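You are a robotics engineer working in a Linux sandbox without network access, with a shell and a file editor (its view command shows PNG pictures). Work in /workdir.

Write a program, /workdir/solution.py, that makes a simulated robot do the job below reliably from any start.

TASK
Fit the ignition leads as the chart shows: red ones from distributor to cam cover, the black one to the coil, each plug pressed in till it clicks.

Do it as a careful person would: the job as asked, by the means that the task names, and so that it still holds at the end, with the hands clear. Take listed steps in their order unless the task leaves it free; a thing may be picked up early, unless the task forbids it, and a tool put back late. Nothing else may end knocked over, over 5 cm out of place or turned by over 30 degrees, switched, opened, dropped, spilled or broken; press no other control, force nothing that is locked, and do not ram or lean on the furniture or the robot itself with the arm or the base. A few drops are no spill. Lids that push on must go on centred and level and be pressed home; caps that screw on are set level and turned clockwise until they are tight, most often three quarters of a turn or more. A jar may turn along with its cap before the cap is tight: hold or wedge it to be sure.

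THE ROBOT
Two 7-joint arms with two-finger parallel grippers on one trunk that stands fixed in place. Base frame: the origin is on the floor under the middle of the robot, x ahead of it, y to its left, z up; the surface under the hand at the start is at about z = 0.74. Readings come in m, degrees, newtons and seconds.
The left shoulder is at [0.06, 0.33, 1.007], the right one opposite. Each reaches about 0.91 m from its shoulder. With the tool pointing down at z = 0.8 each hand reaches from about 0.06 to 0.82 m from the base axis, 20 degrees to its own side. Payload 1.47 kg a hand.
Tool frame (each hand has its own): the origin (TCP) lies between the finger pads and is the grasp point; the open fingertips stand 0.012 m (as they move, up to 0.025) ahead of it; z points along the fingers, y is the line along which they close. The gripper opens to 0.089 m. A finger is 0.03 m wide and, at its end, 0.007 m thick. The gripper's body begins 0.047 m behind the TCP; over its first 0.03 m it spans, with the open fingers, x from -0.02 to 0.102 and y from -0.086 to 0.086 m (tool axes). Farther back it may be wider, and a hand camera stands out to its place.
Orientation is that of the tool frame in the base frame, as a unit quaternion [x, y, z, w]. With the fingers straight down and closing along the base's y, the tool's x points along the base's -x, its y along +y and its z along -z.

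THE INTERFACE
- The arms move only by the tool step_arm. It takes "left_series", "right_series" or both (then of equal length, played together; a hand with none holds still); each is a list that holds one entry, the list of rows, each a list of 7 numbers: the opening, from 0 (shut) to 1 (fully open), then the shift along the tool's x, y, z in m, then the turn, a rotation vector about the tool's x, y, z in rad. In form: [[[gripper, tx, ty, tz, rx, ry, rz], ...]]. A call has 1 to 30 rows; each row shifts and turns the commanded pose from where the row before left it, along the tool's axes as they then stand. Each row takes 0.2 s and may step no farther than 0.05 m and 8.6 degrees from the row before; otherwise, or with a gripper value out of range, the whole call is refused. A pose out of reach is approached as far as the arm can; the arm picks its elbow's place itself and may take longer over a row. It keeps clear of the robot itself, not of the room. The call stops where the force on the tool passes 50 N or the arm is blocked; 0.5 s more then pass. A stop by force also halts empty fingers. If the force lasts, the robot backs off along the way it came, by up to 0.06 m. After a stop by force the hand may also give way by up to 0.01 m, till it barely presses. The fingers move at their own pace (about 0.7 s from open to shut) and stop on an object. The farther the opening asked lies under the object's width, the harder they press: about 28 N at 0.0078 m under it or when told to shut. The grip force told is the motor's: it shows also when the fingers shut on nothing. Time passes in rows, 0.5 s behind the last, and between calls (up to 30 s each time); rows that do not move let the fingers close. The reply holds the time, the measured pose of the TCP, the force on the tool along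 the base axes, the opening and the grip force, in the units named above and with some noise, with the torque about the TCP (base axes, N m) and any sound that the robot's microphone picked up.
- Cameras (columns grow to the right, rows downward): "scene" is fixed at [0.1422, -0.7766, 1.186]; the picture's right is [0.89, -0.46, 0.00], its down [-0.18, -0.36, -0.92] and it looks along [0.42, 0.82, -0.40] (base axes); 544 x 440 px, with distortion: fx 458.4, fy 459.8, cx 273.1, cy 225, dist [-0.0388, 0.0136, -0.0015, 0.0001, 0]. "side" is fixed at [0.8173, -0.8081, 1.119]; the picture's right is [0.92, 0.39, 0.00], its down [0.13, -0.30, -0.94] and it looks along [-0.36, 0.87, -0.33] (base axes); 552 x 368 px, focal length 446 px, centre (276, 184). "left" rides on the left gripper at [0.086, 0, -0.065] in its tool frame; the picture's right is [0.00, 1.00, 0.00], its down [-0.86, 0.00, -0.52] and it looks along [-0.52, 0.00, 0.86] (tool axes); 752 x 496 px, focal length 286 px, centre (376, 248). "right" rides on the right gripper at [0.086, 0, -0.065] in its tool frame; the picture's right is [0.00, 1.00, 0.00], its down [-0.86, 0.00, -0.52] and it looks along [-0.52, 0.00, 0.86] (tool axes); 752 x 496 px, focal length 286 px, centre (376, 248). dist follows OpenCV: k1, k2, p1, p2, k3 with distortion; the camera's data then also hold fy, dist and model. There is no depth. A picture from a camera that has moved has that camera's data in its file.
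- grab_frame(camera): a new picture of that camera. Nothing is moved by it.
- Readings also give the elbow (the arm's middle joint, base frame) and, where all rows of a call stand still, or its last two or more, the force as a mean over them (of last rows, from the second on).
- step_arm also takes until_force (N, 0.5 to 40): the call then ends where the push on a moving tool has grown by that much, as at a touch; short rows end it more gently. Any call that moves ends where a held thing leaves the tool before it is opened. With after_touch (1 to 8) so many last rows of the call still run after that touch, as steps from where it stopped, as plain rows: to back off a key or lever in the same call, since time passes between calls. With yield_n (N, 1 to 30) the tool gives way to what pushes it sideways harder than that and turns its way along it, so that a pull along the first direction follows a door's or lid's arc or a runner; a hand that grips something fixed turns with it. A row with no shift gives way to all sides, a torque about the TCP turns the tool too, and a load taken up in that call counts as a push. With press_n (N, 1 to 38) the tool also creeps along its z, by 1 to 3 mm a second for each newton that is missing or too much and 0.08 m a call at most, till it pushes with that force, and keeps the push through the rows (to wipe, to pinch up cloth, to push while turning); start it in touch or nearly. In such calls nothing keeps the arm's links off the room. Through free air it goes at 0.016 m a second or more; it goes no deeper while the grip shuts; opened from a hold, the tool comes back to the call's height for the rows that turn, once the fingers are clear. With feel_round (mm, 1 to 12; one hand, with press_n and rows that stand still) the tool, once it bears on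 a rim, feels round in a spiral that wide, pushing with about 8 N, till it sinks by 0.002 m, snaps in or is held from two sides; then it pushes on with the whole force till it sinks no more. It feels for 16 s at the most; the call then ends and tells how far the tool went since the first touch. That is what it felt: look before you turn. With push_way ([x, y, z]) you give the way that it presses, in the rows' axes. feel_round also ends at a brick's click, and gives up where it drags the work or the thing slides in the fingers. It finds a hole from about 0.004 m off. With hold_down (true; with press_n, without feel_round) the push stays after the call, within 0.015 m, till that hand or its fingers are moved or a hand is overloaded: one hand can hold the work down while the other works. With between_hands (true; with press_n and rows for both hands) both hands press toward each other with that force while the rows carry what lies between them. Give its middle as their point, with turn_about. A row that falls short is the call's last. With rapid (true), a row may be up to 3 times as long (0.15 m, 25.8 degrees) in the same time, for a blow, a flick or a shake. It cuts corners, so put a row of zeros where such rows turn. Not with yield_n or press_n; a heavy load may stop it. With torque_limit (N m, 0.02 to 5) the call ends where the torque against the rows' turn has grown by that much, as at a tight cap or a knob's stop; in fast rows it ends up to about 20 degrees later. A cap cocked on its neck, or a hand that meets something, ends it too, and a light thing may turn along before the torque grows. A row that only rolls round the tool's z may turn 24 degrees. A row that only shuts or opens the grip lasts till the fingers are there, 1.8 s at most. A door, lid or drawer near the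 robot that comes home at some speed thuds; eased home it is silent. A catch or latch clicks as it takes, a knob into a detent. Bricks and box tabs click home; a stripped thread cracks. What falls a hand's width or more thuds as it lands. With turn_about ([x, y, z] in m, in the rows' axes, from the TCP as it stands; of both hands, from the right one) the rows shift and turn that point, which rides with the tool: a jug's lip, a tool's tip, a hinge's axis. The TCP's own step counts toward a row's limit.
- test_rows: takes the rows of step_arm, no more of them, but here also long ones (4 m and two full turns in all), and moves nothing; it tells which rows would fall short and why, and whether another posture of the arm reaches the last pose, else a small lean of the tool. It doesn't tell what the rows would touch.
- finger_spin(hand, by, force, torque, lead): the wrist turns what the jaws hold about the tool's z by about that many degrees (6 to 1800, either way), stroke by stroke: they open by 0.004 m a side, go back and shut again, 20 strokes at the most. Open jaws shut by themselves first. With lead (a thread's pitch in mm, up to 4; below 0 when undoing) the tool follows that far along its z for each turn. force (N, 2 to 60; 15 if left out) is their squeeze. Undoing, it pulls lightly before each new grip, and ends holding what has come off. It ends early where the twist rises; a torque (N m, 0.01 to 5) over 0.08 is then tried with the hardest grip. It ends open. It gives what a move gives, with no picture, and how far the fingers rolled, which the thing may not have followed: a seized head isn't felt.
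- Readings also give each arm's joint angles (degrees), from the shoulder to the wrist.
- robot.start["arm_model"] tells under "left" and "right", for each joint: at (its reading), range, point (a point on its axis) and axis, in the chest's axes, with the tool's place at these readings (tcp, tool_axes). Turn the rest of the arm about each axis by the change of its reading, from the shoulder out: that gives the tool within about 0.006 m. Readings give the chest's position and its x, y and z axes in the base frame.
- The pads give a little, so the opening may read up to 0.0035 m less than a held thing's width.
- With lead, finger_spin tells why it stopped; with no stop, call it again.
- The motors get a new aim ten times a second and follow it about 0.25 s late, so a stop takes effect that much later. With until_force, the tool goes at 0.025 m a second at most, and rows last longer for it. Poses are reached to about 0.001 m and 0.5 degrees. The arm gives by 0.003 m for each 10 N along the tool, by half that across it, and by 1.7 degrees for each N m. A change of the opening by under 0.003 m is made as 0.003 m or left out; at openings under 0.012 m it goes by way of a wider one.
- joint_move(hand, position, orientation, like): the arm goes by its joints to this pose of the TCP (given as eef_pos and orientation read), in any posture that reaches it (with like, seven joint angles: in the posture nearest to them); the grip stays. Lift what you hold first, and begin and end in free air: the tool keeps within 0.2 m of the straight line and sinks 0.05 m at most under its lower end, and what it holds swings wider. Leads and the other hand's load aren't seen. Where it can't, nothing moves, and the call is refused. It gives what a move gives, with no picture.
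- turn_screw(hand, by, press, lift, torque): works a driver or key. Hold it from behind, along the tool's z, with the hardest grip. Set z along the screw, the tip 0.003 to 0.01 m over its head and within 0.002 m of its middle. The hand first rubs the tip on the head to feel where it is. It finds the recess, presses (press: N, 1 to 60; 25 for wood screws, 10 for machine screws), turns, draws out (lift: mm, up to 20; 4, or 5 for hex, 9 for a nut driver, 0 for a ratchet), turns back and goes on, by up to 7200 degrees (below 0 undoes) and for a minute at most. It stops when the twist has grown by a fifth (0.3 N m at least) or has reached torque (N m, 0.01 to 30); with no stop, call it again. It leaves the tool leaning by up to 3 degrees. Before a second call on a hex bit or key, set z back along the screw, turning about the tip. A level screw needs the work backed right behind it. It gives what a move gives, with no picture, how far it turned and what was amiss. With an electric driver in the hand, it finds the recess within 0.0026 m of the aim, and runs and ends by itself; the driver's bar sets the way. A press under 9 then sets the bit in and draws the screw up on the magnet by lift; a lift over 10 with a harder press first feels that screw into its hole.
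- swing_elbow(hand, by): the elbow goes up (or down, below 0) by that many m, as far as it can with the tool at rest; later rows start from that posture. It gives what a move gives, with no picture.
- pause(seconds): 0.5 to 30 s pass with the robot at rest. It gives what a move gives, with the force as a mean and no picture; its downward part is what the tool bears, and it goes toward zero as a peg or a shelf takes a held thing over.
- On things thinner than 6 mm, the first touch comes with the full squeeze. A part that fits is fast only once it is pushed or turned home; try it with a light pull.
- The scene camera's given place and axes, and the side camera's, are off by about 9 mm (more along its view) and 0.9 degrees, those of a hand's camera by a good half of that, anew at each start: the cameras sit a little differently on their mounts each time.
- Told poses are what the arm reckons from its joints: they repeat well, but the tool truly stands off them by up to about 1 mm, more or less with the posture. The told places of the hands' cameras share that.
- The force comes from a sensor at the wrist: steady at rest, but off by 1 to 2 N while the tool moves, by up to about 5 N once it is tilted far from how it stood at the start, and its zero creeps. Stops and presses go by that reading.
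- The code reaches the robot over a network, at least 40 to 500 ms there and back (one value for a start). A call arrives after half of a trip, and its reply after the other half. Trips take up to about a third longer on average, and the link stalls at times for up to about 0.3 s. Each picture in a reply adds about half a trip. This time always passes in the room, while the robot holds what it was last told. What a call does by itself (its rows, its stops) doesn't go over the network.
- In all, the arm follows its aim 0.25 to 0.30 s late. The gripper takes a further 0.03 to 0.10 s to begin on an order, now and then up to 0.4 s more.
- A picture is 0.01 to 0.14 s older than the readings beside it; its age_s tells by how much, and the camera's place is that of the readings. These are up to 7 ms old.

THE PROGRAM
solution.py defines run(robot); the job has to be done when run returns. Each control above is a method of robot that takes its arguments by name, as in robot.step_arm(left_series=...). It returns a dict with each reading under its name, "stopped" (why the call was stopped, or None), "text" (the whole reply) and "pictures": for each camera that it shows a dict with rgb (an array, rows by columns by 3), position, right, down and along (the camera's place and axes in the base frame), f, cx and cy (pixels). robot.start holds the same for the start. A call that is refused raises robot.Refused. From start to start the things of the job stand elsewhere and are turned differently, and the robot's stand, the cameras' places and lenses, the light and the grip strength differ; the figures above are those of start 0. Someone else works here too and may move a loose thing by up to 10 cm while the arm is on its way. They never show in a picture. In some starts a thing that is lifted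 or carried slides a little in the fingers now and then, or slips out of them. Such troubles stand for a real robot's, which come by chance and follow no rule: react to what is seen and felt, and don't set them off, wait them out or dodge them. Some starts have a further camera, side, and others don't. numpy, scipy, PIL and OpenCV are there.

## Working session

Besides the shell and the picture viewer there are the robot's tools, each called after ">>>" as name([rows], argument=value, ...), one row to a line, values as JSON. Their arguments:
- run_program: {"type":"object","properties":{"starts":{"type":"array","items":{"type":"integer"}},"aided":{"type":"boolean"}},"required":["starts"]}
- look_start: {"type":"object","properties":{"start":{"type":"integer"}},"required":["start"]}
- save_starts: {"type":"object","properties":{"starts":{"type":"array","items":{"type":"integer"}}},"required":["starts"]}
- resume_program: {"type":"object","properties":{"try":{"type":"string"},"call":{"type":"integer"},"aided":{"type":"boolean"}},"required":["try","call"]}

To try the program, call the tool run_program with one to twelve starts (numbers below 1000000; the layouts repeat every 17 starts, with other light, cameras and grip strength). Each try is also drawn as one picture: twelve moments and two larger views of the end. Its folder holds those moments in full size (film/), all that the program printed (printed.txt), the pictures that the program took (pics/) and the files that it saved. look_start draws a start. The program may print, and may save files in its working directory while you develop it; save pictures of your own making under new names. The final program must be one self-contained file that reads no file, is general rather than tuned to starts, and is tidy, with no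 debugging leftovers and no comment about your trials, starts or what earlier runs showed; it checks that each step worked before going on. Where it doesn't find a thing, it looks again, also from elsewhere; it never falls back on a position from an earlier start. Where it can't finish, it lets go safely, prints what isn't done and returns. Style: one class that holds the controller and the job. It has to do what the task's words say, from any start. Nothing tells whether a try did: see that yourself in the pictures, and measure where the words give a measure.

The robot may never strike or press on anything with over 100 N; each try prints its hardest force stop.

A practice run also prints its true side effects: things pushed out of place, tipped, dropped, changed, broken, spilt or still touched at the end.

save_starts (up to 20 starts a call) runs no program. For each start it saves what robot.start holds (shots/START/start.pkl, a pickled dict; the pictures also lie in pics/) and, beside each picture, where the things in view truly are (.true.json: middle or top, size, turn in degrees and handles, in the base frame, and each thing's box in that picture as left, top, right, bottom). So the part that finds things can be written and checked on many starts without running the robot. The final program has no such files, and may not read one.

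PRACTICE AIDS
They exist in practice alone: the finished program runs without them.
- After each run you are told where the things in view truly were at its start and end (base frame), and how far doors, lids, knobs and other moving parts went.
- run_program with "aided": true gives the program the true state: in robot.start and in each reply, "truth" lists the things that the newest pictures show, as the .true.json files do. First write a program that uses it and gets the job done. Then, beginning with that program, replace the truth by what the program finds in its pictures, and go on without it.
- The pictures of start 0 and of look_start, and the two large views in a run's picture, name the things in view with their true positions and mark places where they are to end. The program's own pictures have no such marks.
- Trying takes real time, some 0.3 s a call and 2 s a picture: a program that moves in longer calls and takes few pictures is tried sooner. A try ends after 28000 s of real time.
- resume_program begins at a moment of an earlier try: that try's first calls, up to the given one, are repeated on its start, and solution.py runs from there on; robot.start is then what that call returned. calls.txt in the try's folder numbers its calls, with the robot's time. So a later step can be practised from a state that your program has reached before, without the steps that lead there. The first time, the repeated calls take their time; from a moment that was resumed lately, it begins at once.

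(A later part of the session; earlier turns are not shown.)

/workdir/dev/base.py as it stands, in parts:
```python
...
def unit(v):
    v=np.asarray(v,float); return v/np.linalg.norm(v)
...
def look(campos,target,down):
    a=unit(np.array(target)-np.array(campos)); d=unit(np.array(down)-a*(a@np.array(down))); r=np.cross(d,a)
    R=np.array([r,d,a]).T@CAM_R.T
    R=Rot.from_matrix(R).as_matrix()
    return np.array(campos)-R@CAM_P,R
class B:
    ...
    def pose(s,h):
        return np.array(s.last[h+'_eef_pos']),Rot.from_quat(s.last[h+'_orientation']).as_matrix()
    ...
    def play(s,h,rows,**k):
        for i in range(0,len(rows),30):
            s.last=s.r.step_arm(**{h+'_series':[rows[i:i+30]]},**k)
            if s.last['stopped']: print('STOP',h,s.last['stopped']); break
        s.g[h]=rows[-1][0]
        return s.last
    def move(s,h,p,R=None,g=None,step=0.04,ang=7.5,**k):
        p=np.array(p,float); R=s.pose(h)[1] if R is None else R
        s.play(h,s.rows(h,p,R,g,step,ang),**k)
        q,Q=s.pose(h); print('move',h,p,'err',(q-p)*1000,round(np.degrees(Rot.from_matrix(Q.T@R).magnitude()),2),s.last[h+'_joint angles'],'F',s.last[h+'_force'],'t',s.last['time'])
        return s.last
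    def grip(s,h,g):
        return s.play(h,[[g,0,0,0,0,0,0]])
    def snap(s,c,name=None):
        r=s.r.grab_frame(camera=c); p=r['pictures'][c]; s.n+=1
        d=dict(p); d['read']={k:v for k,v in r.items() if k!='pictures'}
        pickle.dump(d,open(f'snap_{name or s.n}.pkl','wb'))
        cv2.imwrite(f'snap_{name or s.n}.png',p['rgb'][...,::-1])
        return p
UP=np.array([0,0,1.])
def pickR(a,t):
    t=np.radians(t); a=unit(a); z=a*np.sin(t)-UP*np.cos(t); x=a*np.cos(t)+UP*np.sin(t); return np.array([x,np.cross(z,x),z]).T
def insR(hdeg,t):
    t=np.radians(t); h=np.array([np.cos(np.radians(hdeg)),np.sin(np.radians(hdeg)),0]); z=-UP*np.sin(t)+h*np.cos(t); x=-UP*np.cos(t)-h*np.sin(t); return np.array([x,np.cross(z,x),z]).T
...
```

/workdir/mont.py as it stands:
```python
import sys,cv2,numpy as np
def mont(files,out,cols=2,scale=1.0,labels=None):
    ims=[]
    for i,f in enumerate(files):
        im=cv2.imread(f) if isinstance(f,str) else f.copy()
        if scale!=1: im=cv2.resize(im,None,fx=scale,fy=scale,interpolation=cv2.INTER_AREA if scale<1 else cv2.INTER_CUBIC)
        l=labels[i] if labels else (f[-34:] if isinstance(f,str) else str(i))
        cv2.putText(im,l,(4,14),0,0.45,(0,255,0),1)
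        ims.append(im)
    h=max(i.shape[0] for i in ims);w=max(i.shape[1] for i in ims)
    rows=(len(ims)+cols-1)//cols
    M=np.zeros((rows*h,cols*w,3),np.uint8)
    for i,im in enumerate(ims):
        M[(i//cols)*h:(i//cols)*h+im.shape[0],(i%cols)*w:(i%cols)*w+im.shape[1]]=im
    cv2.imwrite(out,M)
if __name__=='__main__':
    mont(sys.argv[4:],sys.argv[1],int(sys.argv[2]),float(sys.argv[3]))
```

```bash
cd /workdir; cat > dev/kin.py <<'E'
def rodr(w,th):
    K=np.array([[0,-w[2],w[1]],[w[2],0,-w[0]],[-w[1],w[0],0]]); return np.eye(3)+np.sin(th)*K+(1-np.cos(th))*K@K
def logR(R):
    return cv2.Rodrigues(R)[0].ravel()
class Arm:
    def __init__(s,start,h):
        m=start['arm_model'][h]; C=np.array(start['chest axes']).T; c=np.array(start['chest position'])
        s.q0=np.radians(m['at']); s.lim=np.radians(m['range']); s.P=np.array(m['point'])@C.T+c
        s.W=np.array([unit(C@a) for a in m['axis']]); s.tcp=C@m['tcp']+c; s.R0=Rot.from_matrix(C@np.array(m['tool_axes']).T).as_matrix()
    def fk(s,q):
        R=np.eye(3); t=np.zeros(3); P=[];W=[]
        for i in range(7):
            P.append(R@s.P[i]+t); W.append(R@s.W[i])
            Ri=rodr(s.W[i],q[i]-s.q0[i]); t=t+R@(s.P[i]-Ri@s.P[i]); R=R@Ri
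        return R@s.tcp+t,R@s.R0,np.array(P),np.array(W)
    def ik(s,p,R,q,it=60,margin=np.radians(4),pull=0.0):
        q=np.array(q,float)
        for k in range(it):
            x,X,P,W=s.fk(q); e=np.r_[p-x,0.25*logR(R@X.T)]
            if np.linalg.norm(e)<3e-4 and (k>8 or not pull): return q
            J=np.vstack([np.cross(W,x-P).T,0.25*W.T]); Ji=J.T@np.linalg.inv(J@J.T+2e-4*np.eye(6))
            d=Ji@e
            if pull and k<it-15:
                u=(q-s.lim.mean(1))/(np.diff(s.lim)[:,0]/2); d+=(np.eye(7)-Ji@J)@(-pull*u**5)
            d*=min(1,0.4/np.abs(d).max()); q=np.clip(q+d,s.lim[:,0]+margin,s.lim[:,1]-margin)
        return q if np.linalg.norm(e)<1e-3 else None
    def sols(s,p,R,n=24,seed=0):
        rng=np.random.default_rng(seed); out=[]
        for i in range(n):
            q=s.ik(p,R,rng.uniform(s.lim[:,0]*.8,s.lim[:,1]*.8))
            if q is not None: out.append(q)
        return out
E
cat > dev/t1.py <<'E'
exec(open('dev/base.py').read()); exec(open('dev/kin.py').read())
st=pickle.load(open('shots/0/start.pkl','rb')); A=Arm(st,'right')
print(A.fk(np.radians([147.2, -88.2, -70.7, 91.4, -93.3, 148.8, -175.4]))[0], A.fk(np.zeros(7)))
def show(name,p,R):
    S=A.sols(np.array(p),R,60); S=[q for q in S if A.fk(q)[2][3][2]>1.1]
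    S.sort(key=lambda q:abs(q[0])+abs(q[2]))
    print(name,p,len(S))
    for q in S[:12:3]: print('    ',np.degrees(q).round(),A.fk(q)[2][3].round(2))
for p in ([.575,-.374,.77],[.42,-.2,.77],[.8,-.37,.77],[.65,-.15,.77]):
    show('pick55',p,pickR([0,-1,0],55))
for h in (0,30,60,90):
    show(f'ins{h}',[.42,-.1,.87],insR(h,55))
    show(f'insS1 {h}',[.42,-.29,.87],insR(h,55))
E
python3 dev/t1.py
```

```text
[ 0.5297 -0.3038  0.9118] (array([-0.0406, -0.3302,  1.8893]), array([[-1.    ,  0.0002,  0.0001],
       [-0.0002, -1.    ,  0.    ],
       [ 0.0001,  0.    ,  1.    ]]), array([[ 0.0601, -0.3302,  1.0071],
       [ 0.0601, -0.3302,  1.0071],
       [ 0.0601, -0.3302,  1.3002],
       [ 0.1127, -0.3301,  1.3001],
       [ 0.0353, -0.3301,  1.6426],
       [ 0.0353, -0.3301,  1.6426],
       [-0.0407, -0.3302,  1.7395]]), array([[ 0.    ,  0.    ,  1.    ],
       [-0.0003,  1.    ,  0.    ],
       [-0.    ,  0.    ,  1.    ],
       [-0.0003,  1.    ,  0.    ],
       [ 0.0001, -0.    ,  1.    ],
       [-0.0001,  1.    ,  0.0001],
       [ 0.0001,  0.    ,  1.    ]]))
pick55 [0.575, -0.374, 0.77] 12
     [ 16.  40.  -2. 106. -57.  68. 143.] [ 0.28 -0.27  1.2 ]
     [ 34.  42. -22. 107. -45.  60. 137.] [ 0.26 -0.22  1.19]
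     [-24.  54.  50. 104. -84.  97. 152.] [ 0.31 -0.4   1.15]
     [ 46.  46. -37. 108. -34.  54. 130.] [ 0.25 -0.18  1.18]
pick55 [0.42, -0.2, 0.77] 11
     [ 20.  35.  23. 116. -49.  85. 164.] [ 0.25 -0.24  1.22]
     [  3.  43.  43. 115. -57.  95. 170.] [ 0.28 -0.28  1.2 ]
     [ 75.  39. -36. 119. -20.  68. 143.] [ 0.15 -0.13  1.21]
     [-89. -49. 128. 120.  -5.  64. 131.] [ 0.1  -0.09  1.18]
pick55 [0.8, -0.37, 0.77] 0
pick55 [0.65, -0.15, 0.77] 0
ins0 [0.42, -0.1, 0.87] 27
     [  2. -11.  32. 153. -63.  15. -86.] [ 0.05 -0.3   1.3 ]
     [ 32.  -9.   2. 152. -70.  20. -82.] [ 0.06 -0.33  1.3 ]
     [ -3.  17.  64. 138. 101. -45. 123.] [ 0.17 -0.29  1.28]
     [ 93.  11. -39. 134. 126. -27. 103.] [ 0.09 -0.23  1.29]
insS1 0 [0.42, -0.29, 0.87] 21
     [ -2. -23.  20. 175.  28.  -7. 171.] [-0.01 -0.31  1.3 ]
     [-15. -14.  27. 148. 171. -10.  22.] [ 0.04 -0.3   1.3 ]
     [  25.  -24.  -33.  165.  -90.    7. -102.] [ 0.   -0.39  1.29]
     [-32. -32.  60. 165.  91.  10. 123.] [-0.03 -0.22  1.27]
ins30 [0.42, -0.1, 0.87] 26
     [  -2.   -8.   22.  158.  -58.  -10. -128.] [ 0.07 -0.31  1.3 ]
     [ 32.  -6. -14. 151. -93.  -5. -97.] [ 0.09 -0.33  1.3 ]
     [ 32.  -4.  16. 148. 101. -10.  94.] [ 0.08 -0.3   1.3 ]
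     [  62.   -8.  -43.  151.  -91.   -1. -100.] [ 0.09 -0.35  1.3 ]
insS1 30 [0.42, -0.29, 0.87] 28
     [ 16. -24.  -7. 167.  68.  10.  95.] [-0.01 -0.36  1.3 ]
     [ 30. -26. -23. 170.  50.   4. 108.] [-0.   -0.39  1.29]
     [ 40. -31. -55. 172. -29.   2. 163.] [-0.01 -0.44  1.27]
     [  54.  -44.  -75.  166.  -75.   15. -163.] [-0.01 -0.52  1.23]
ins60 [0.42, -0.1, 0.87] 30
     [ 27.  -9.   6. 152.  75.  16.  84.] [ 0.06 -0.32  1.3 ]
     [-17. -14.  49. 152.  82.  25.  81.] [ 0.04 -0.28  1.3 ]
     [  49.    8.  -42.  140. -105.  -33. -116.] [ 0.14 -0.29  1.29]
     [  61.   10.  -54.  140. -103.  -35. -118.] [ 0.14 -0.28  1.29]
insS1 60 [0.42, -0.29, 0.87] 22
     [ -16.    9.   -9.  137. -124.  -46. -130.] [ 0.15 -0.36  1.29]
     [ 15. -19. -22. 159.  49.  34.  74.] [ 0.02 -0.36  1.3 ]
     [ -63.   13.   42.  135. -135.  -39. -119.] [ 0.14 -0.41  1.28]
     [-66. -31.  56. 155.  75.  62.  57.] [ 0.05 -0.2   1.27]
ins90 [0.42, -0.1, 0.87] 28
     [ 24.  -4.  -3. 144.  56.  40.  67.] [ 0.09 -0.32  1.3 ]
     [ -24.   25.   39.  117. -150.  -40. -102.] [ 0.22 -0.37  1.25]
     [  42.   24.  -39.  122. -115.  -58. -131.] [ 0.2  -0.25  1.26]
     [ 59.  -5. -37. 145.  53.  38.  69.] [ 0.1  -0.33  1.3 ]
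insS1 90 [0.42, -0.29, 0.87] 26
     [-11.  -6.  -1. 144.  42.  58.  51.] [ 0.08 -0.34  1.3 ]
     [  26.   33.  -54.  122. -120.  -75. -155.] [ 0.25 -0.29  1.24]
     [-61.  -9.  48. 143.  47.  62.  46.] [ 0.09 -0.3   1.3 ]
     [ -62.   34.   55.  115. -171.  -51. -106.] [ 0.19 -0.48  1.23]
```

```bash
cd /workdir; cat >> dev/base.py <<'E'
def jm(b,h,p,R,like):
    b.last=b.r.joint_move(hand=h,position=list(map(float,p)),orientation=list(map(float,Rot.from_matrix(R).as_quat())),like=list(map(float,like)))
    q,Q=b.pose(h); print('jm',h,np.array(p),'err',(q-p)*1000,round(np.degrees(Rot.from_matrix(Q.T@R).magnitude()),2),b.last[h+'_joint angles'],b.last['stopped'],'t',b.last['time'])
def brief(b,h):
    print('\n'.join('     '+l for l in b.last['text'].split('\n') if not l.startswith(('chest','left' if h=='right' else 'right',h+'_joint',h+'_elbow',h+' joints'))))
E
cat > dev/e2.py <<'E'
def run(robot):
    b=B(robot)
    t=55; a=unit([-0.21,-0.978,0]); c=np.array([0.575,-0.374,0.748]); sh=c+a*0.011
    R=pickR(a,t)
    corner=np.array([-0.015,0,0.0245]); low=np.array([0.015,0,0.0245])
    p=sh-a*0.001-a*(a@(R@low)); p[2]=0.741-(R@corner)[2]
    b.grip('right',0.4)
    jm(b,'right',p+UP*0.12,R,[16,40,-2,106,-57,68,143]); b.snap('right')
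    b.move('right',p+UP*0.012,R); b.snap('right')
    b.move('right',p-UP*0.008,R,step=0.002,until_force=4); brief(b,'right')
    b.snap('side')
    q,_=b.pose('right'); b.move('right',q+UP*0.001,R)
    b.grip('right',0); brief(b,'right'); b.snap('right'); b.snap('side')
    b.move('right',q+UP*0.15,R); b.snap('right'); b.snap('side')
    b.move('right',[0.5,-0.2,0.97],insR(90,t)); b.snap('right'); b.snap('side'); b.snap('scene')
    brief(b,'right')
    b.move('left',*look([0.40,0.05,1.05],[0.5,-0.2,0.97],[1,0,-.3])); b.snap('left')
E
cat dev/base.py dev/e2.py > solution.py
```

```text
(no output)
```

>>> run_program(starts=[0])

```text
start 0: the program ran to its end; ended at 27 s after 20 calls; force stops 0; side effects: ht red b is still touched; picture: runs/004_start0/film.png
truly, at the start (base frame, m): red ignition lead middle [0.649, -0.08, 0.755]; red plug middle [0.743, 0.207, 0.749], turned 164.0 degrees; red plug middle [0.575, -0.374, 0.748], turned -12.0 degrees; red ignition lead middle [0.547, 0.122, 0.744]; red plug middle [0.521, 0.424, 0.748], turned -2.0 degrees; red plug middle [0.572, -0.18, 0.748], turned 2.0 degrees; red ignition lead middle [0.532, 0.038, 0.744]; red plug middle [0.5, 0.339, 0.748], turned -141.0 degrees; red plug middle [0.562, -0.263, 0.748], turned -2.0 degrees; red ignition lead middle [0.634, 0.027, 0.744]; red plug middle [0.641, 0.329, 0.748], turned 175.0 degrees; red plug middle [0.632, -0.277, 0.748], turned 0.0 degrees; black ignition lead middle [0.705, -0.1, 0.744]; black plug middle [0.688, 0.072, 0.748], turned -174.0 degrees; black plug middle [0.724, -0.272, 0.748], turned 4.0 degrees
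truly, at the end (base frame, m): red ignition lead middle [0.585, 0.003, 0.916]; red plug middle [0.713, 0.209, 0.752], turned 150.0 degrees; red plug middle [0.5, -0.182, 0.95], turned -15.0 degrees; red ignition lead middle [0.547, 0.122, 0.744]; red plug middle [0.572, -0.18, 0.748], turned 2.0 degrees; red ignition lead middle [0.532, 0.038, 0.744]; red plug middle [0.5, 0.339, 0.748], turned -141.0 degrees; red plug middle [0.562, -0.263, 0.748], turned -2.0 degrees; red ignition lead middle [0.634, 0.027, 0.744]; red plug middle [0.641, 0.329, 0.748], turned 163.0 degrees; red plug middle [0.632, -0.277, 0.748], turned -1.0 degrees; black ignition lead middle [0.693, -0.103, 0.748]; black plug middle [0.67, 0.068, 0.749], turned 6.0 degrees; black plug middle [0.706, -0.276, 0.749], turned -173.0 degrees; ignition chart middle [0.873, -0.074, 0.904], turned -79.0 degrees
jm right [ 0.5789 -0.3557  0.8873] err [0.2798 0.1433 0.3601] 0.05 [29.4, 34.8, -16.0, 94.3, -38.7, 83.5, 131.9] None t 7.6
move right [ 0.5789 -0.3557  0.7793] err [-0.0202 -0.4567 -0.7399] 0.12 [28.1, 46.4, -15.4, 94.0, -37.7, 74.6, 138.5] F [-0.1, 0.3, 0.6] t 9.4
STOP right stopped in row 9 (right hand): the force on the tool changed by as much as was asked; the commanded pose now lies on the row's line, as far along as the tool got
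move right [ 0.5789 -0.3557  0.7593] err [-0.2202 -0.1567  6.4601] 0.12 [28.0, 48.0, -15.3, 93.6, -37.6, 73.6, 139.1] F [-0.4, 0.5, 1.2] t 12.5
     time: 12.5
     right_eef_pos: [0.5787, -0.3559, 0.7658]
     right_orientation: [-0.557, 0.69, -0.29, -0.36]
     right_force: [-0.4, 0.5, 1.2]
     right_moment: [0.02, -0.06, 0.08]
     right_opening: 0.0352
     right_gripper_force: 0.2
     stopped in row 9 (right hand): the force on the tool changed by as much as was asked; the commanded pose now lies on the row's line, as far along as the tool got
move right [ 0.5787 -0.3559  0.7668] err [-0.1  0.   0.2] 0.12 [28.0, 47.8, -15.3, 93.7, -37.6, 73.6, 139.1] F [-0.3, 0.5, 0.4] t 13.9
     time: 15.3
     right_eef_pos: [0.5786, -0.356, 0.767]
     right_orientation: [-0.557, 0.69, -0.29, -0.36]
     right_force: [-0.3, 0.4, 0.4]
     right_mean force: [-0.32, 0.42, 0.42]
     right_moment: [0.01, -0.04, 0.06]
     right_opening: 0.016
     right_gripper_force: 27.5
move right [ 0.5787 -0.3559  0.9158] err [-0.7  0.1  1. ] 0.27 [30.9, 31.9, -17.6, 94.3, -38.7, 85.3, 129.8] F [-0.6, 0.6, 0.2] t 17.9
move right [ 0.5  -0.2   0.97] err [-0.1 -0.5 -1. ] 0.18 [16.0, -3.1, -14.5, 125.3, 39.2, 63.0, 71.4] F [0.7, 0.0, 0.0] t 22.1
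     time: 22.1
     right_eef_pos: [0.4999, -0.2005, 0.969]
     right_orientation: [0.675, -0.673, -0.212, -0.213]
     right_force: [0.7, 0.0, 0.0]
     right_moment: [-0.07, 0.09, 0.05]
     right_opening: 0.016
     right_gripper_force: 28.3
STOP left stopped in row 11 (left hand): the arm was blocked (upper arm on something outside); the commanded pose is now the measured one
move left [ 0.4714 -0.0223  1.0141] err [-18.047   40.2041  17.8949] 17.53 [109.4, -35.4, -81.4, 128.4, 38.9, 44.6, -175.1] F [-0.1, 0.5, -0.4] t 26.2
```

```bash
cd /workdir; python3 mont.py v/s1.png 3 0.8 runs/004_start0/snap_{1,2,3,4,5,6,7,8,9,10,11}.png runs/004_start0/film/11*
```

```text
(no output)
```

View /workdir/v/s1.png

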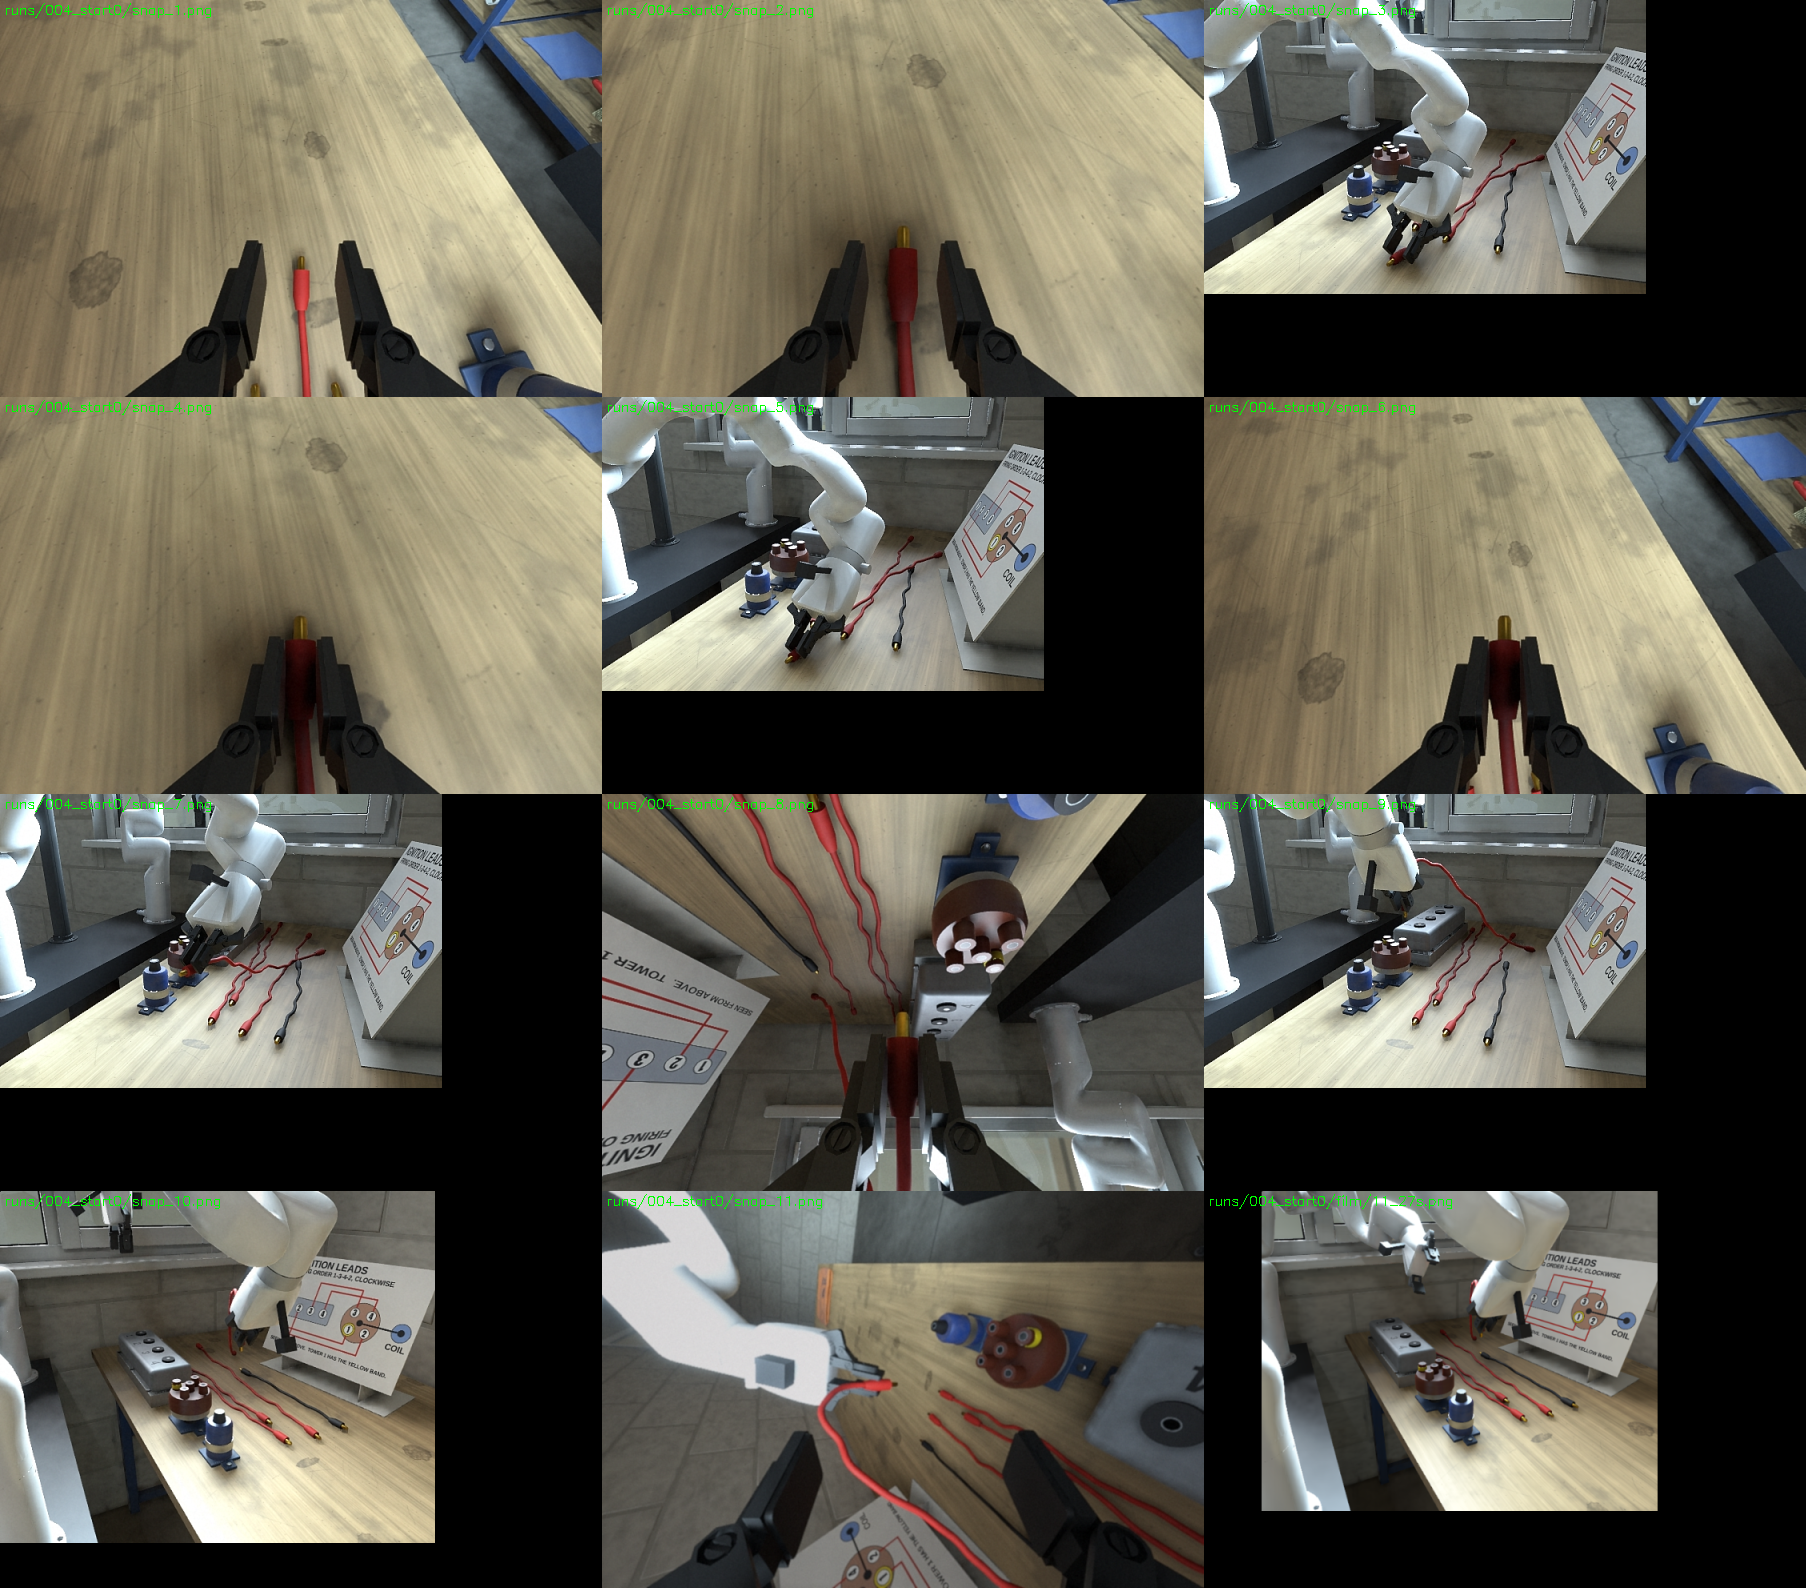

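```bash
cd /workdir; cat runs/004_start0/calls.txt | tail -8; cat > dev/e3.py <<'E'
def run(robot):
    b=B(robot); b.g['right']=0
    R=insR(90,55); S=np.array([0.4416,-0.0825,0.840]); off=np.array([0,0.0185,-0.044])
    b.move('right',S-off+UP*0.05,R)
    b.move('right',S-off+UP*0.004,R); b.snap('right'); b.snap('scene')
    for i in range(24):
        b.play('right',[[0,*(R.T@(-UP*0.001)),0,0,0]])
        l=b.last; print(i,(b.pose('right')[0]+off-S)*1000,l['right_force'],l['right_moment'],[x for x in l['text'].split('\n') if not x.startswith(('left','right_','chest','time','right joints'))])
        if i in(4,10): b.snap('right')
        if l['right_force'][2]>38: break
    b.snap('right'); b.snap('side'); print(b.last.keys())
    for i in range(10):
        b.play('right',[[0,*(R.T@(UP*0.001)),0,0,0]])
        l=b.last; print(i,(b.pose('right')[0]+off-S)*1000,l['right_force'],l['right_moment'],[x for x in l['text'].split('\n') if not x.startswith(('left','right_','chest','time','right joints'))])
        if l['right_force'][2]<-3: break
    b.snap('right')
E
cat dev/base.py dev/e3.py > solution.py
```

```text
13 18.1 s grab_frame
14 18.6 s grab_frame
15 22.1 s step_arm
16 22.4 s grab_frame
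17 22.8 s grab_frame
18 23.2 s grab_frame
19 26.2 s step_arm
20 26.5 s grab_frame
```

>>> resume_program(try="004_start0", call=15)

```text
start 0: the program ran to its end; ended at 62 s after 43 calls; force stops 0; side effects: ht red b is still touched; picture: runs/005_start0/film.png
truly, at the start (base frame, m): red ignition lead middle [0.649, -0.08, 0.755]; red plug middle [0.743, 0.207, 0.749], turned 164.0 degrees; red plug middle [0.575, -0.374, 0.748], turned -12.0 degrees; red ignition lead middle [0.547, 0.122, 0.744]; red plug middle [0.521, 0.424, 0.748], turned -2.0 degrees; red plug middle [0.572, -0.18, 0.748], turned 2.0 degrees; red ignition lead middle [0.532, 0.038, 0.744]; red plug middle [0.5, 0.339, 0.748], turned -141.0 degrees; red plug middle [0.562, -0.263, 0.748], turned -2.0 degrees; red ignition lead middle [0.634, 0.027, 0.744]; red plug middle [0.641, 0.329, 0.748], turned 175.0 degrees; red plug middle [0.632, -0.277, 0.748], turned 0.0 degrees; black ignition lead middle [0.705, -0.1, 0.744]; black plug middle [0.688, 0.072, 0.748], turned -174.0 degrees; black plug middle [0.724, -0.272, 0.748], turned 4.0 degrees
truly, at the end (base frame, m): red ignition lead middle [0.587, 0.077, 0.854]; red plug middle [0.799, 0.247, 0.749], turned 127.0 degrees; red plug middle [0.442, -0.082, 0.855], turned -15.0 degrees; red ignition lead middle [0.547, 0.122, 0.744]; red plug middle [0.521, 0.424, 0.748], turned -2.0 degrees; red plug middle [0.572, -0.18, 0.748], turned 2.0 degrees; red ignition lead middle [0.532, 0.038, 0.744]; red plug middle [0.5, 0.339, 0.748], turned -141.0 degrees; red plug middle [0.562, -0.263, 0.748], turned -2.0 degrees; red ignition lead middle [0.634, 0.027, 0.744]; red plug middle [0.641, 0.329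, 0.748], turned 163.0 degrees; red plug middle [0.632, -0.277, 0.748], turned -1.0 degrees; black ignition lead middle [0.693, -0.103, 0.748]; black plug middle [0.67, 0.068, 0.749], turned 6.0 degrees; black plug middle [0.706, -0.276, 0.749], turned -173.0 degrees; ignition chart middle [0.873, -0.074, 0.904], turned -79.0 degrees
-0.4, 0.1] t 24.9
0 [0.4 0.3 2.2] [0.2, -0.3, -0.1] [-0.01, 0.05, 0.03] []
1 [0.4 0.3 2.3] [0.7, 0.0, -0.1] [-0.05, 0.08, 0.02] []
2 [0.5 0.3 1.2] [0.1, -0.4, -0.3] [-0.03, 0.05, 0.02] []
3 [ 0.4  0.6 -0.4] [0.1, -0.2, 0.0] [-0.02, 0.06, 0.03] []
4 [ 0.5  0.2 -1.7] [0.5, -0.2, -0.4] [-0.01, 0.06, 0.01] []
5 [ 0.4  0.6 -2.7] [0.0, -0.3, 0.0] [-0.02, 0.03, 0.01] []
6 [ 0.4  0.5 -2.7] [0.2, -0.4, -0.1] [-0.03, 0.07, 0.03] []
7 [ 0.3  0.3 -3.6] [-0.6, -0.4, 1.1] [-0.01, 0.11, 0.06] []
8 [ 0.3  0.3 -4.1] [-0.4, -0.2, 2.0] [0.02, 0.09, 0.04] []
9 [ 0.2  0.1 -4.8] [-0.7, -0.2, 3.7] [0.04, 0.08, 0.04] []
10 [ 0.2  0.1 -5.2] [-0.9, -0.3, 4.4] [0.06, 0.11, 0.05] []
11 [ 0.2  0.4 -6. ] [-1.5, -0.7, 5.8] [0.09, 0.13, 0.07] []
12 [ 0.3  0.4 -6.2] [-1.9, -0.6, 6.5] [0.06, 0.13, 0.06] []
13 [ 0.3  0.4 -8.4] [-0.7, -0.3, 4.1] [0.07, 0.13, 0.05] []
14 [ 0.3  0.4 -8.4] [-1.7, -0.7, 6.6] [0.08, 0.15, 0.07] []
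15 [ 0.4  0.4 -8.4] [-1.9, -0.8, 6.7] [0.07, 0.13, 0.06] []
16 [ 0.4  0.4 -8.7] [-2.7, -1.1, 8.4] [0.1, 0.17, 0.07] []
17 [ 0.3 -0.1 -9.3] [-3.3, -1.6, 9.8] [0.15, 0.19, 0.09] []
18 [ 0.5  0.  -9.8] [-4.2, -2.0, 11.9] [0.16, 0.21, 0.1] []
19 [  0.6  -0.1 -10. ] [-4.5, -2.0, 12.4] [0.17, 0.22, 0.11] []
20 [  0.4   0.  -10.4] [-5.2, -2.5, 14.0] [0.22, 0.25, 0.12] []
21 [  0.5  -0.1 -10.8] [-5.8, -2.7, 16.1] [0.24, 0.28, 0.15] []
22 [  0.6  -0.1 -10.9] [-6.2, -2.9, 16.6] [0.26, 0.29, 0.14] []
23 [  0.8  -0.1 -11.3] [-6.9, -3.1, 18.2] [0.28, 0.29, 0.15] []
dict_keys(['stopped', 'text', 'time', 'left_eef_pos', 'left_orientation', 'left_force', 'left_moment', 'left_opening', 'left_gripper_force', 'left_joint angles', 'left_elbow', 'right_eef_pos', 'right_orientation', 'right_force', 'right_moment', 'right_opening', 'right_gripper_force', 'right_joint angles', 'right_elbow', "right joints allow a turn about the tool's z of", 'chest position', 'chest axes', 'pictures'])
0 [  0.8  -0.1 -11.4] [-6.4, -2.9, 17.1] [0.25, 0.28, 0.14] []
1 [  0.8   0.  -11.4] [-5.7, -2.5, 14.9] [0.25, 0.24, 0.13] []
2 [  0.8   0.  -11.4] [-4.8, -2.1, 13.0] [0.21, 0.21, 0.11] []
3 [  0.8   0.1 -11.4] [-4.0, -1.8, 10.8] [0.2, 0.16, 0.1] []
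4 [  0.8   0.1 -11.3] [-2.8, -1.4, 8.8] [0.18, 0.14, 0.08] []
5 [  0.8   0.1 -11.3] [-1.9, -1.0, 6.6] [0.17, 0.13, 0.08] []
6 [  0.7   0.2 -11.3] [-1.1, -0.7, 4.7] [0.16, 0.09, 0.05] []
7 [  0.7   0.2 -11.3] [-0.3, -0.2, 3.0] [0.12, 0.05, 0.04] []
8 [  0.6   0.3 -11.2] [0.5, 0.1, 0.5] [0.11, 0.01, 0.01] []
9 [  0.6   0.3 -11.2] [1.1, -0.2, -2.4] [0.06, 0.01, 0.0] []
```

```bash
cd /workdir; cat > crop.py <<'E'
import sys,cv2,numpy as np
from mont import mont
# crop.py out cols scale x0 y0 x1 y1 files
x0,y0,x1,y1=map(int,sys.argv[4:8]); fs=sys.argv[8:]
mont([cv2.imread(f)[y0:y1,x0:x1] for f in fs],sys.argv[1],int(sys.argv[2]),float(sys.argv[3]),[f[-16:] for f in fs])
E
python3 crop.py v/s1.png 4 2 280 200 480 420 runs/005_start0/snap_{1,3,4,5}.png; python3 mont.py v/s2.png 2 1.3 runs/005_start0/snap_{2,6}.png; python3 mont.py v/s3.png 1 1 v/s1.png v/s2.png
```

```text
(no output)
```

View /workdir/v/s3.png

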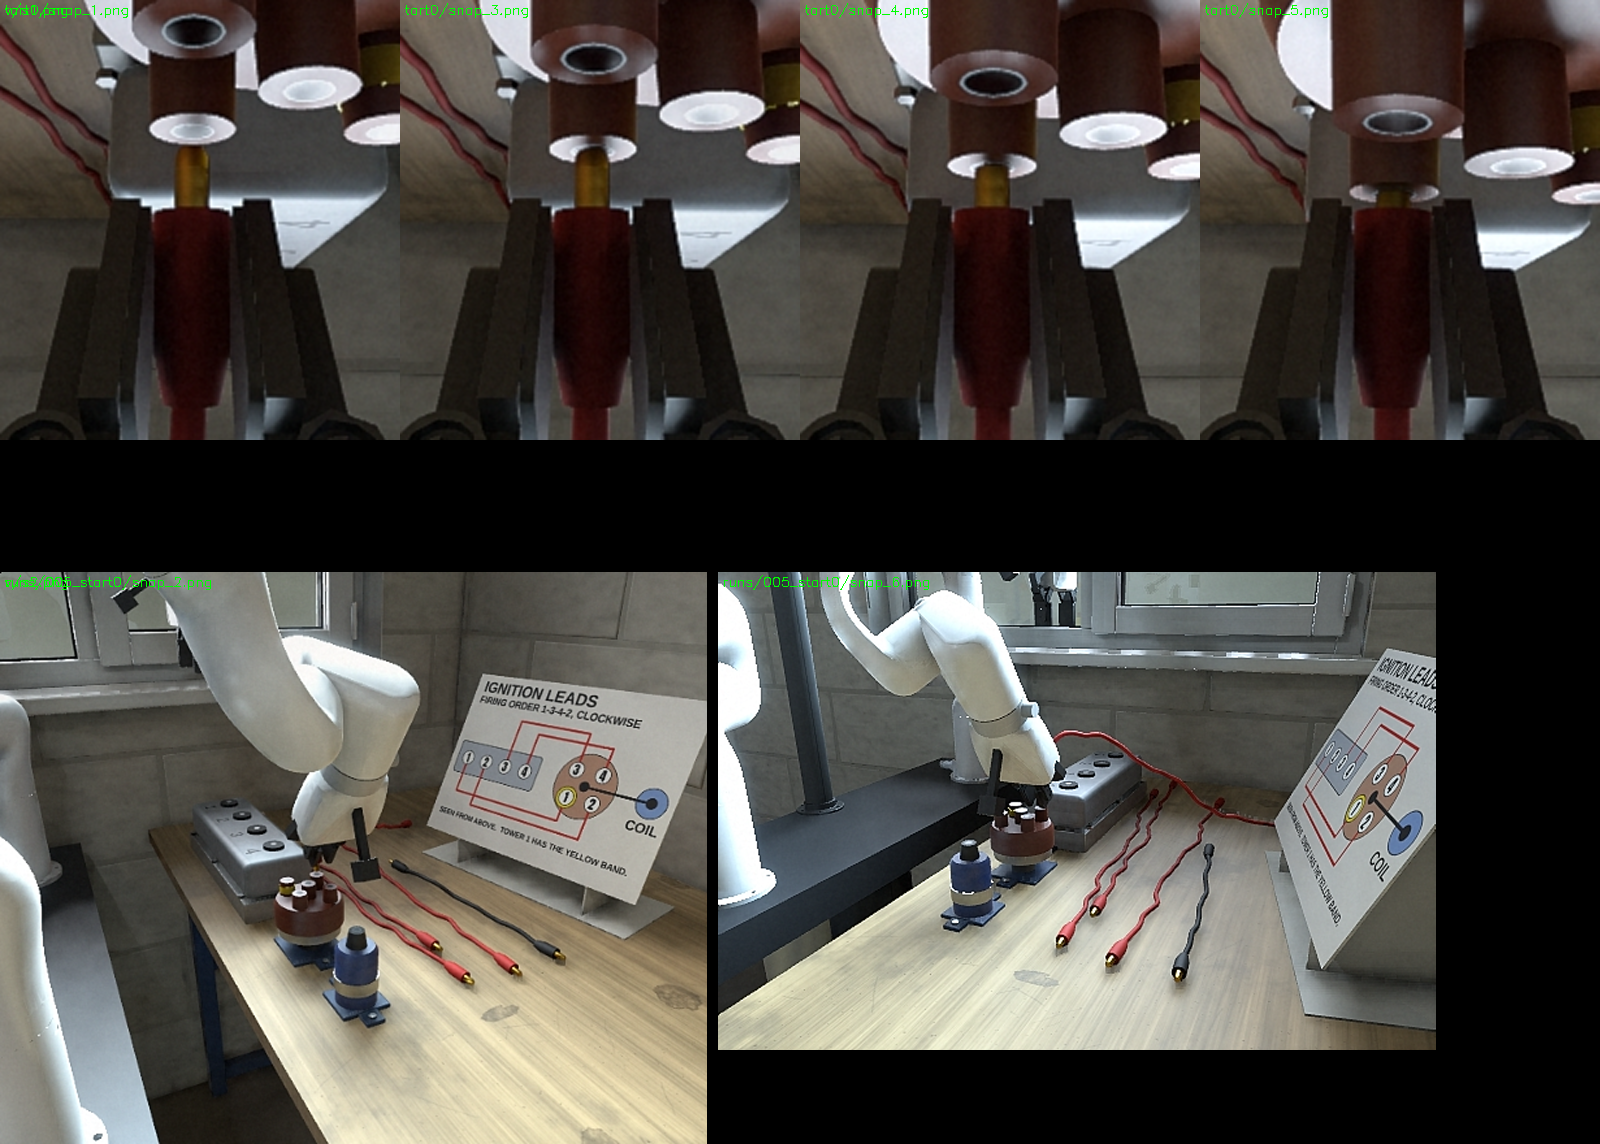

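```bash
cd /workdir; cat > dev/e3.py <<'E'
def run(robot):
    b=B(robot); b.g['right']=0
    R=insR(90,55); S=np.array([0.4416,-0.0825,0.840]); off=np.array([0,0.0185,-0.044])
    b.move('right',S-off+UP*0.05,R)
    b.move('right',S-off+UP*0.000,R)
    def log(i):
        l=b.last; print(i,(b.pose('right')[0]+off-S)*1000,np.degrees(Rot.from_matrix(b.pose('right')[1]@R.T).as_rotvec()).round(1),l['right_force'],l['right_moment'],[x for x in l['text'].split('\n') if not x.startswith(('left','right_','chest','time','right joints'))])
    for i in range(30):
        F=np.array(b.last['right_force']); d=-UP*0.0015+np.r_[F[:2]*0.0002,0]
        b.play('right',[[0,*(R.T@d),0,0,0]]); log(i)
        if b.last['right_force'][2]>36: break
    b.snap('right'); b.snap('side')
    for i in range(20):
        F=np.array(b.last['right_force']); d=UP*0.002+np.r_[F[:2]*0.0002,0]
        b.play('right',[[0,*(R.T@d),0,0,0]]); log(i)
        if b.last['right_force'][2]<-3: break
    b.snap('right')
E
cat dev/base.py dev/e3.py > solution.py
```

```text
(no output)
```

>>> resume_program(try="004_start0", call=15)

```text
start 0: the program ran to its end; ended at 64 s after 42 calls; force stops 0; side effects: ht red b is still touched; picture: runs/006_start0/film.png
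truly, at the start (base frame, m): red ignition lead middle [0.649, -0.08, 0.755]; red plug middle [0.743, 0.207, 0.749], turned 164.0 degrees; red plug middle [0.575, -0.374, 0.748], turned -12.0 degrees; red ignition lead middle [0.547, 0.122, 0.744]; red plug middle [0.521, 0.424, 0.748], turned -2.0 degrees; red plug middle [0.572, -0.18, 0.748], turned 2.0 degrees; red ignition lead middle [0.532, 0.038, 0.744]; red plug middle [0.5, 0.339, 0.748], turned -141.0 degrees; red plug middle [0.562, -0.263, 0.748], turned -2.0 degrees; red ignition lead middle [0.634, 0.027, 0.744]; red plug middle [0.641, 0.329, 0.748], turned 175.0 degrees; red plug middle [0.632, -0.277, 0.748], turned 0.0 degrees; black ignition lead middle [0.705, -0.1, 0.744]; black plug middle [0.688, 0.072, 0.748], turned -174.0 degrees; black plug middle [0.724, -0.272, 0.748], turned 4.0 degrees
truly, at the end (base frame, m): red ignition lead middle [0.59, 0.074, 0.853]; red plug middle [0.802, 0.244, 0.749], turned 126.0 degrees; red plug middle [0.442, -0.082, 0.851], turned -15.0 degrees; red ignition lead middle [0.547, 0.122, 0.744]; red plug middle [0.521, 0.424, 0.748], turned -2.0 degrees; red plug middle [0.572, -0.18, 0.748], turned 2.0 degrees; red ignition lead middle [0.532, 0.038, 0.744]; red plug middle [0.5, 0.339, 0.748], turned -141.0 degrees; red plug middle [0.562, -0.263, 0.748], turned -2.0 degrees; red ignition lead middle [0.634, 0.027, 0.744]; red plug middle [0.641, 0.329, 0.748], turned 163.0 degrees; red plug middle [0.632, -0.277, 0.748], turned -1.0 degrees; black ignition lead middle [0.693, -0.103, 0.748]; black plug middle [0.67, 0.068, 0.749], turned 6.0 degrees; black plug middle [0.706, -0.276, 0.749], turned -173.0 degrees; ignition chart middle [0.873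, -0.074, 0.904], turned -79.0 degrees
 5.9] [0.05, 0.16, 0.07] []
6 [ 0.1  0.1 -8.4] [0.2 0.  0.2] [-1.1, -0.5, 3.8] [0.02, 0.11, 0.05] []
7 [-0.1  0.  -8.5] [ 0.4 -0.2  0. ] [0.2, 0.3, 5.3] [0.09, 0.05, 0.03] []
8 [ 0.2  0.  -9. ] [ 0.4 -0.   0.1] [-2.1, -1.8, 8.7] [0.07, 0.12, 0.05] []
9 [ 0.1 -0.1 -9.5] [ 0.6 -0.2  0.2] [-1.7, -0.8, 10.2] [0.14, 0.14, 0.06] []
10 [  0.1  -0.1 -10.3] [ 0.7 -0.3  0.3] [-2.6, -1.1, 12.2] [0.17, 0.14, 0.07] []
11 [  0.1  -0.1 -10.8] [ 0.7 -0.3  0.3] [-3.4, -1.4, 14.1] [0.22, 0.18, 0.09] []
12 [  0.   -0.4 -11. ] [ 0.9 -0.4  0.2] [-2.0, -0.6, 15.2] [0.29, 0.13, 0.06] []
13 [  0.   -0.5 -11.4] [ 0.8 -0.5  0.3] [-2.3, -0.8, 16.6] [0.33, 0.16, 0.08] []
14 [ -0.2  -0.6 -14.5] [ 1.  -0.6  0.1] [0.7, 1.0, 12.5] [0.32, 0.04, 0.01] ['heard: snap']
15 [ -0.2  -0.6 -15.4] [ 1.  -0.6 -0.1] [-0.7, -0.8, 14.6] [0.33, 0.1, 0.03] []
16 [ -0.2  -0.6 -15.5] [ 1.  -0.6  0.1] [-1.7, -1.4, 17.1] [0.35, 0.14, 0.05] []
17 [ -0.2  -0.8 -15.6] [ 1.3 -0.7  0.3] [-2.1, -0.4, 20.2] [0.45, 0.16, 0.05] []
18 [ -0.2  -0.9 -15.7] [ 1.4 -0.6  0.2] [-2.9, -0.7, 22.5] [0.48, 0.16, 0.07] []
19 [ -0.2  -0.9 -15.8] [ 1.5 -0.8  0.2] [-2.4, -1.3, 23.8] [0.5, 0.15, 0.07] []
20 [ -0.1  -1.1 -15.9] [ 1.7 -0.8  0.2] [-2.7, -0.5, 26.8] [0.6, 0.16, 0.07] []
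21 [  0.   -0.9 -15.8] [ 1.8 -1.1  0.2] [-2.7, -1.0, 28.5] [0.63, 0.14, 0.07] []
22 [  0.   -1.  -15.9] [ 1.9 -1.1  0.2] [-3.8, -1.9, 32.1] [0.67, 0.21, 0.09] []
23 [  0.   -1.1 -15.9] [ 2.  -1.2  0.2] [-2.2, -0.9, 33.4] [0.68, 0.21, 0.07] []
24 [  0.   -1.1 -16. ] [ 2.  -1.2  0.2] [-3.7, -1.3, 37.2] [0.67, 0.27, 0.07] []
0 [ -0.1  -1.1 -16. ] [ 1.9 -1.2  0. ] [-0.4, 1.2, 32.4] [0.69, 0.23, 0.06] []
1 [ -0.2  -1.1 -15.9] [ 1.9 -1.4 -0. ] [2.7, 1.4, 27.6] [0.68, 0.12, 0.05] []
2 [ -0.1  -1.  -15.9] [ 1.7 -1.3 -0.1] [1.7, 0.9, 24.8] [0.62, 0.05, 0.03] []
3 [ -0.2  -1.  -15.8] [ 1.6 -1.2 -0.1] [3.4, 1.6, 20.6] [0.58, -0.01, -0.01] []
4 [ -0.1  -0.9 -15.8] [ 1.4 -1.  -0.1] [2.1, 1.1, 18.1] [0.5, -0.01, -0.06] []
5 [ -0.2  -0.9 -15.7] [ 1.2 -1.1 -0.2] [3.9, 1.8, 13.9] [0.44, -0.07, -0.08] []
6 [ -0.2  -0.8 -15.6] [ 1.  -1.  -0.2] [4.4, 0.6, 10.7] [0.36, -0.1, -0.08] []
7 [ -0.2  -0.8 -15.6] [ 0.8 -0.8 -0.3] [4.8, 1.7, 7.2] [0.3, -0.11, -0.09] []
8 [ -0.1  -0.7 -15.5] [ 0.6 -0.6 -0.1] [3.6, 1.1, 4.7] [0.24, -0.1, -0.07] []
9 [ -0.1  -0.6 -15.4] [ 0.5 -0.7 -0.3] [5.3, 1.8, 0.7] [0.17, -0.15, -0.09] []
10 [  0.   -0.5 -15.3] [ 0.2 -0.5 -0.1] [4.6, 1.3, -1.9] [0.1, -0.12, -0.06] []
11 [  0.2  -0.7 -15.3] [-0.  -0.2 -0.2] [3.4, 0.3, -4.1] [0.02, -0.09, -0.04] []
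```

```bash
cd /workdir; cat runs/006_start0/printed.txt | head -24
```

```text
move right [ 0.4416 -0.101   0.934 ] err [-0.5 -0.8  0.8] 0.08 [23.4, -8.4, -5.0, 137.9, 45.7, 48.3, 77.6] F [0.2, -0.4, -0.1] t 23.7
move right [ 0.4416 -0.101   0.884 ] err [ 0.   0.1 -0.7] 0.08 [24.1, -2.2, -4.7, 139.8, 52.6, 42.8, 69.3] F [0.3, -0.3, -0.1] t 24.9
0 [ 0.3  0.4 -1.9] [0.1 0.1 0.1] [0.0, -0.3, 0.0] [-0.03, 0.05, 0.03] []
1 [ 0.4  0.3 -2.8] [0.1 0.1 0.1] [0.3, -0.2, -0.4] [-0.01, 0.05, -0.01] []
2 [ 0.2  0.4 -3.9] [0.1 0.1 0.1] [-0.5, -0.3, 1.3] [-0.02, 0.11, 0.05] []
3 [ 0.3  0.2 -4.6] [0.2 0.1 0.2] [-1.0, -0.3, 3.3] [0.03, 0.1, 0.04] []
4 [-0.1  0.1 -5.6] [0.2 0.  0.2] [-1.8, -0.7, 5.2] [0.05, 0.12, 0.05] []
5 [ 0.   0.1 -5.9] [0.3 0.  0.2] [-2.0, -0.7, 5.9] [0.05, 0.16, 0.07] []
6 [ 0.1  0.1 -8.4] [0.2 0.  0.2] [-1.1, -0.5, 3.8] [0.02, 0.11, 0.05] []
7 [-0.1  0.  -8.5] [ 0.4 -0.2  0. ] [0.2, 0.3, 5.3] [0.09, 0.05, 0.03] []
8 [ 0.2  0.  -9. ] [ 0.4 -0.   0.1] [-2.1, -1.8, 8.7] [0.07, 0.12, 0.05] []
9 [ 0.1 -0.1 -9.5] [ 0.6 -0.2  0.2] [-1.7, -0.8, 10.2] [0.14, 0.14, 0.06] []
10 [  0.1  -0.1 -10.3] [ 0.7 -0.3  0.3] [-2.6, -1.1, 12.2] [0.17, 0.14, 0.07] []
11 [  0.1  -0.1 -10.8] [ 0.7 -0.3  0.3] [-3.4, -1.4, 14.1] [0.22, 0.18, 0.09] []
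12 [  0.   -0.4 -11. ] [ 0.9 -0.4  0.2] [-2.0, -0.6, 15.2] [0.29, 0.13, 0.06] []
13 [  0.   -0.5 -11.4] [ 0.8 -0.5  0.3] [-2.3, -0.8, 16.6] [0.33, 0.16, 0.08] []
14 [ -0.2  -0.6 -14.5] [ 1.  -0.6  0.1] [0.7, 1.0, 12.5] [0.32, 0.04, 0.01] ['heard: snap']
15 [ -0.2  -0.6 -15.4] [ 1.  -0.6 -0.1] [-0.7, -0.8, 14.6] [0.33, 0.1, 0.03] []
16 [ -0.2  -0.6 -15.5] [ 1.  -0.6  0.1] [-1.7, -1.4, 17.1] [0.35, 0.14, 0.05] []
17 [ -0.2  -0.8 -15.6] [ 1.3 -0.7  0.3] [-2.1, -0.4, 20.2] [0.45, 0.16, 0.05] []
18 [ -0.2  -0.9 -15.7] [ 1.4 -0.6  0.2] [-2.9, -0.7, 22.5] [0.48, 0.16, 0.07] []
19 [ -0.2  -0.9 -15.8] [ 1.5 -0.8  0.2] [-2.4, -1.3, 23.8] [0.5, 0.15, 0.07] []
20 [ -0.1  -1.1 -15.9] [ 1.7 -0.8  0.2] [-2.7, -0.5, 26.8] [0.6, 0.16, 0.07] []
21 [  0.   -0.9 -15.8] [ 1.8 -1.1  0.2] [-2.7, -1.0, 28.5] [0.63, 0.14, 0.07] []
```

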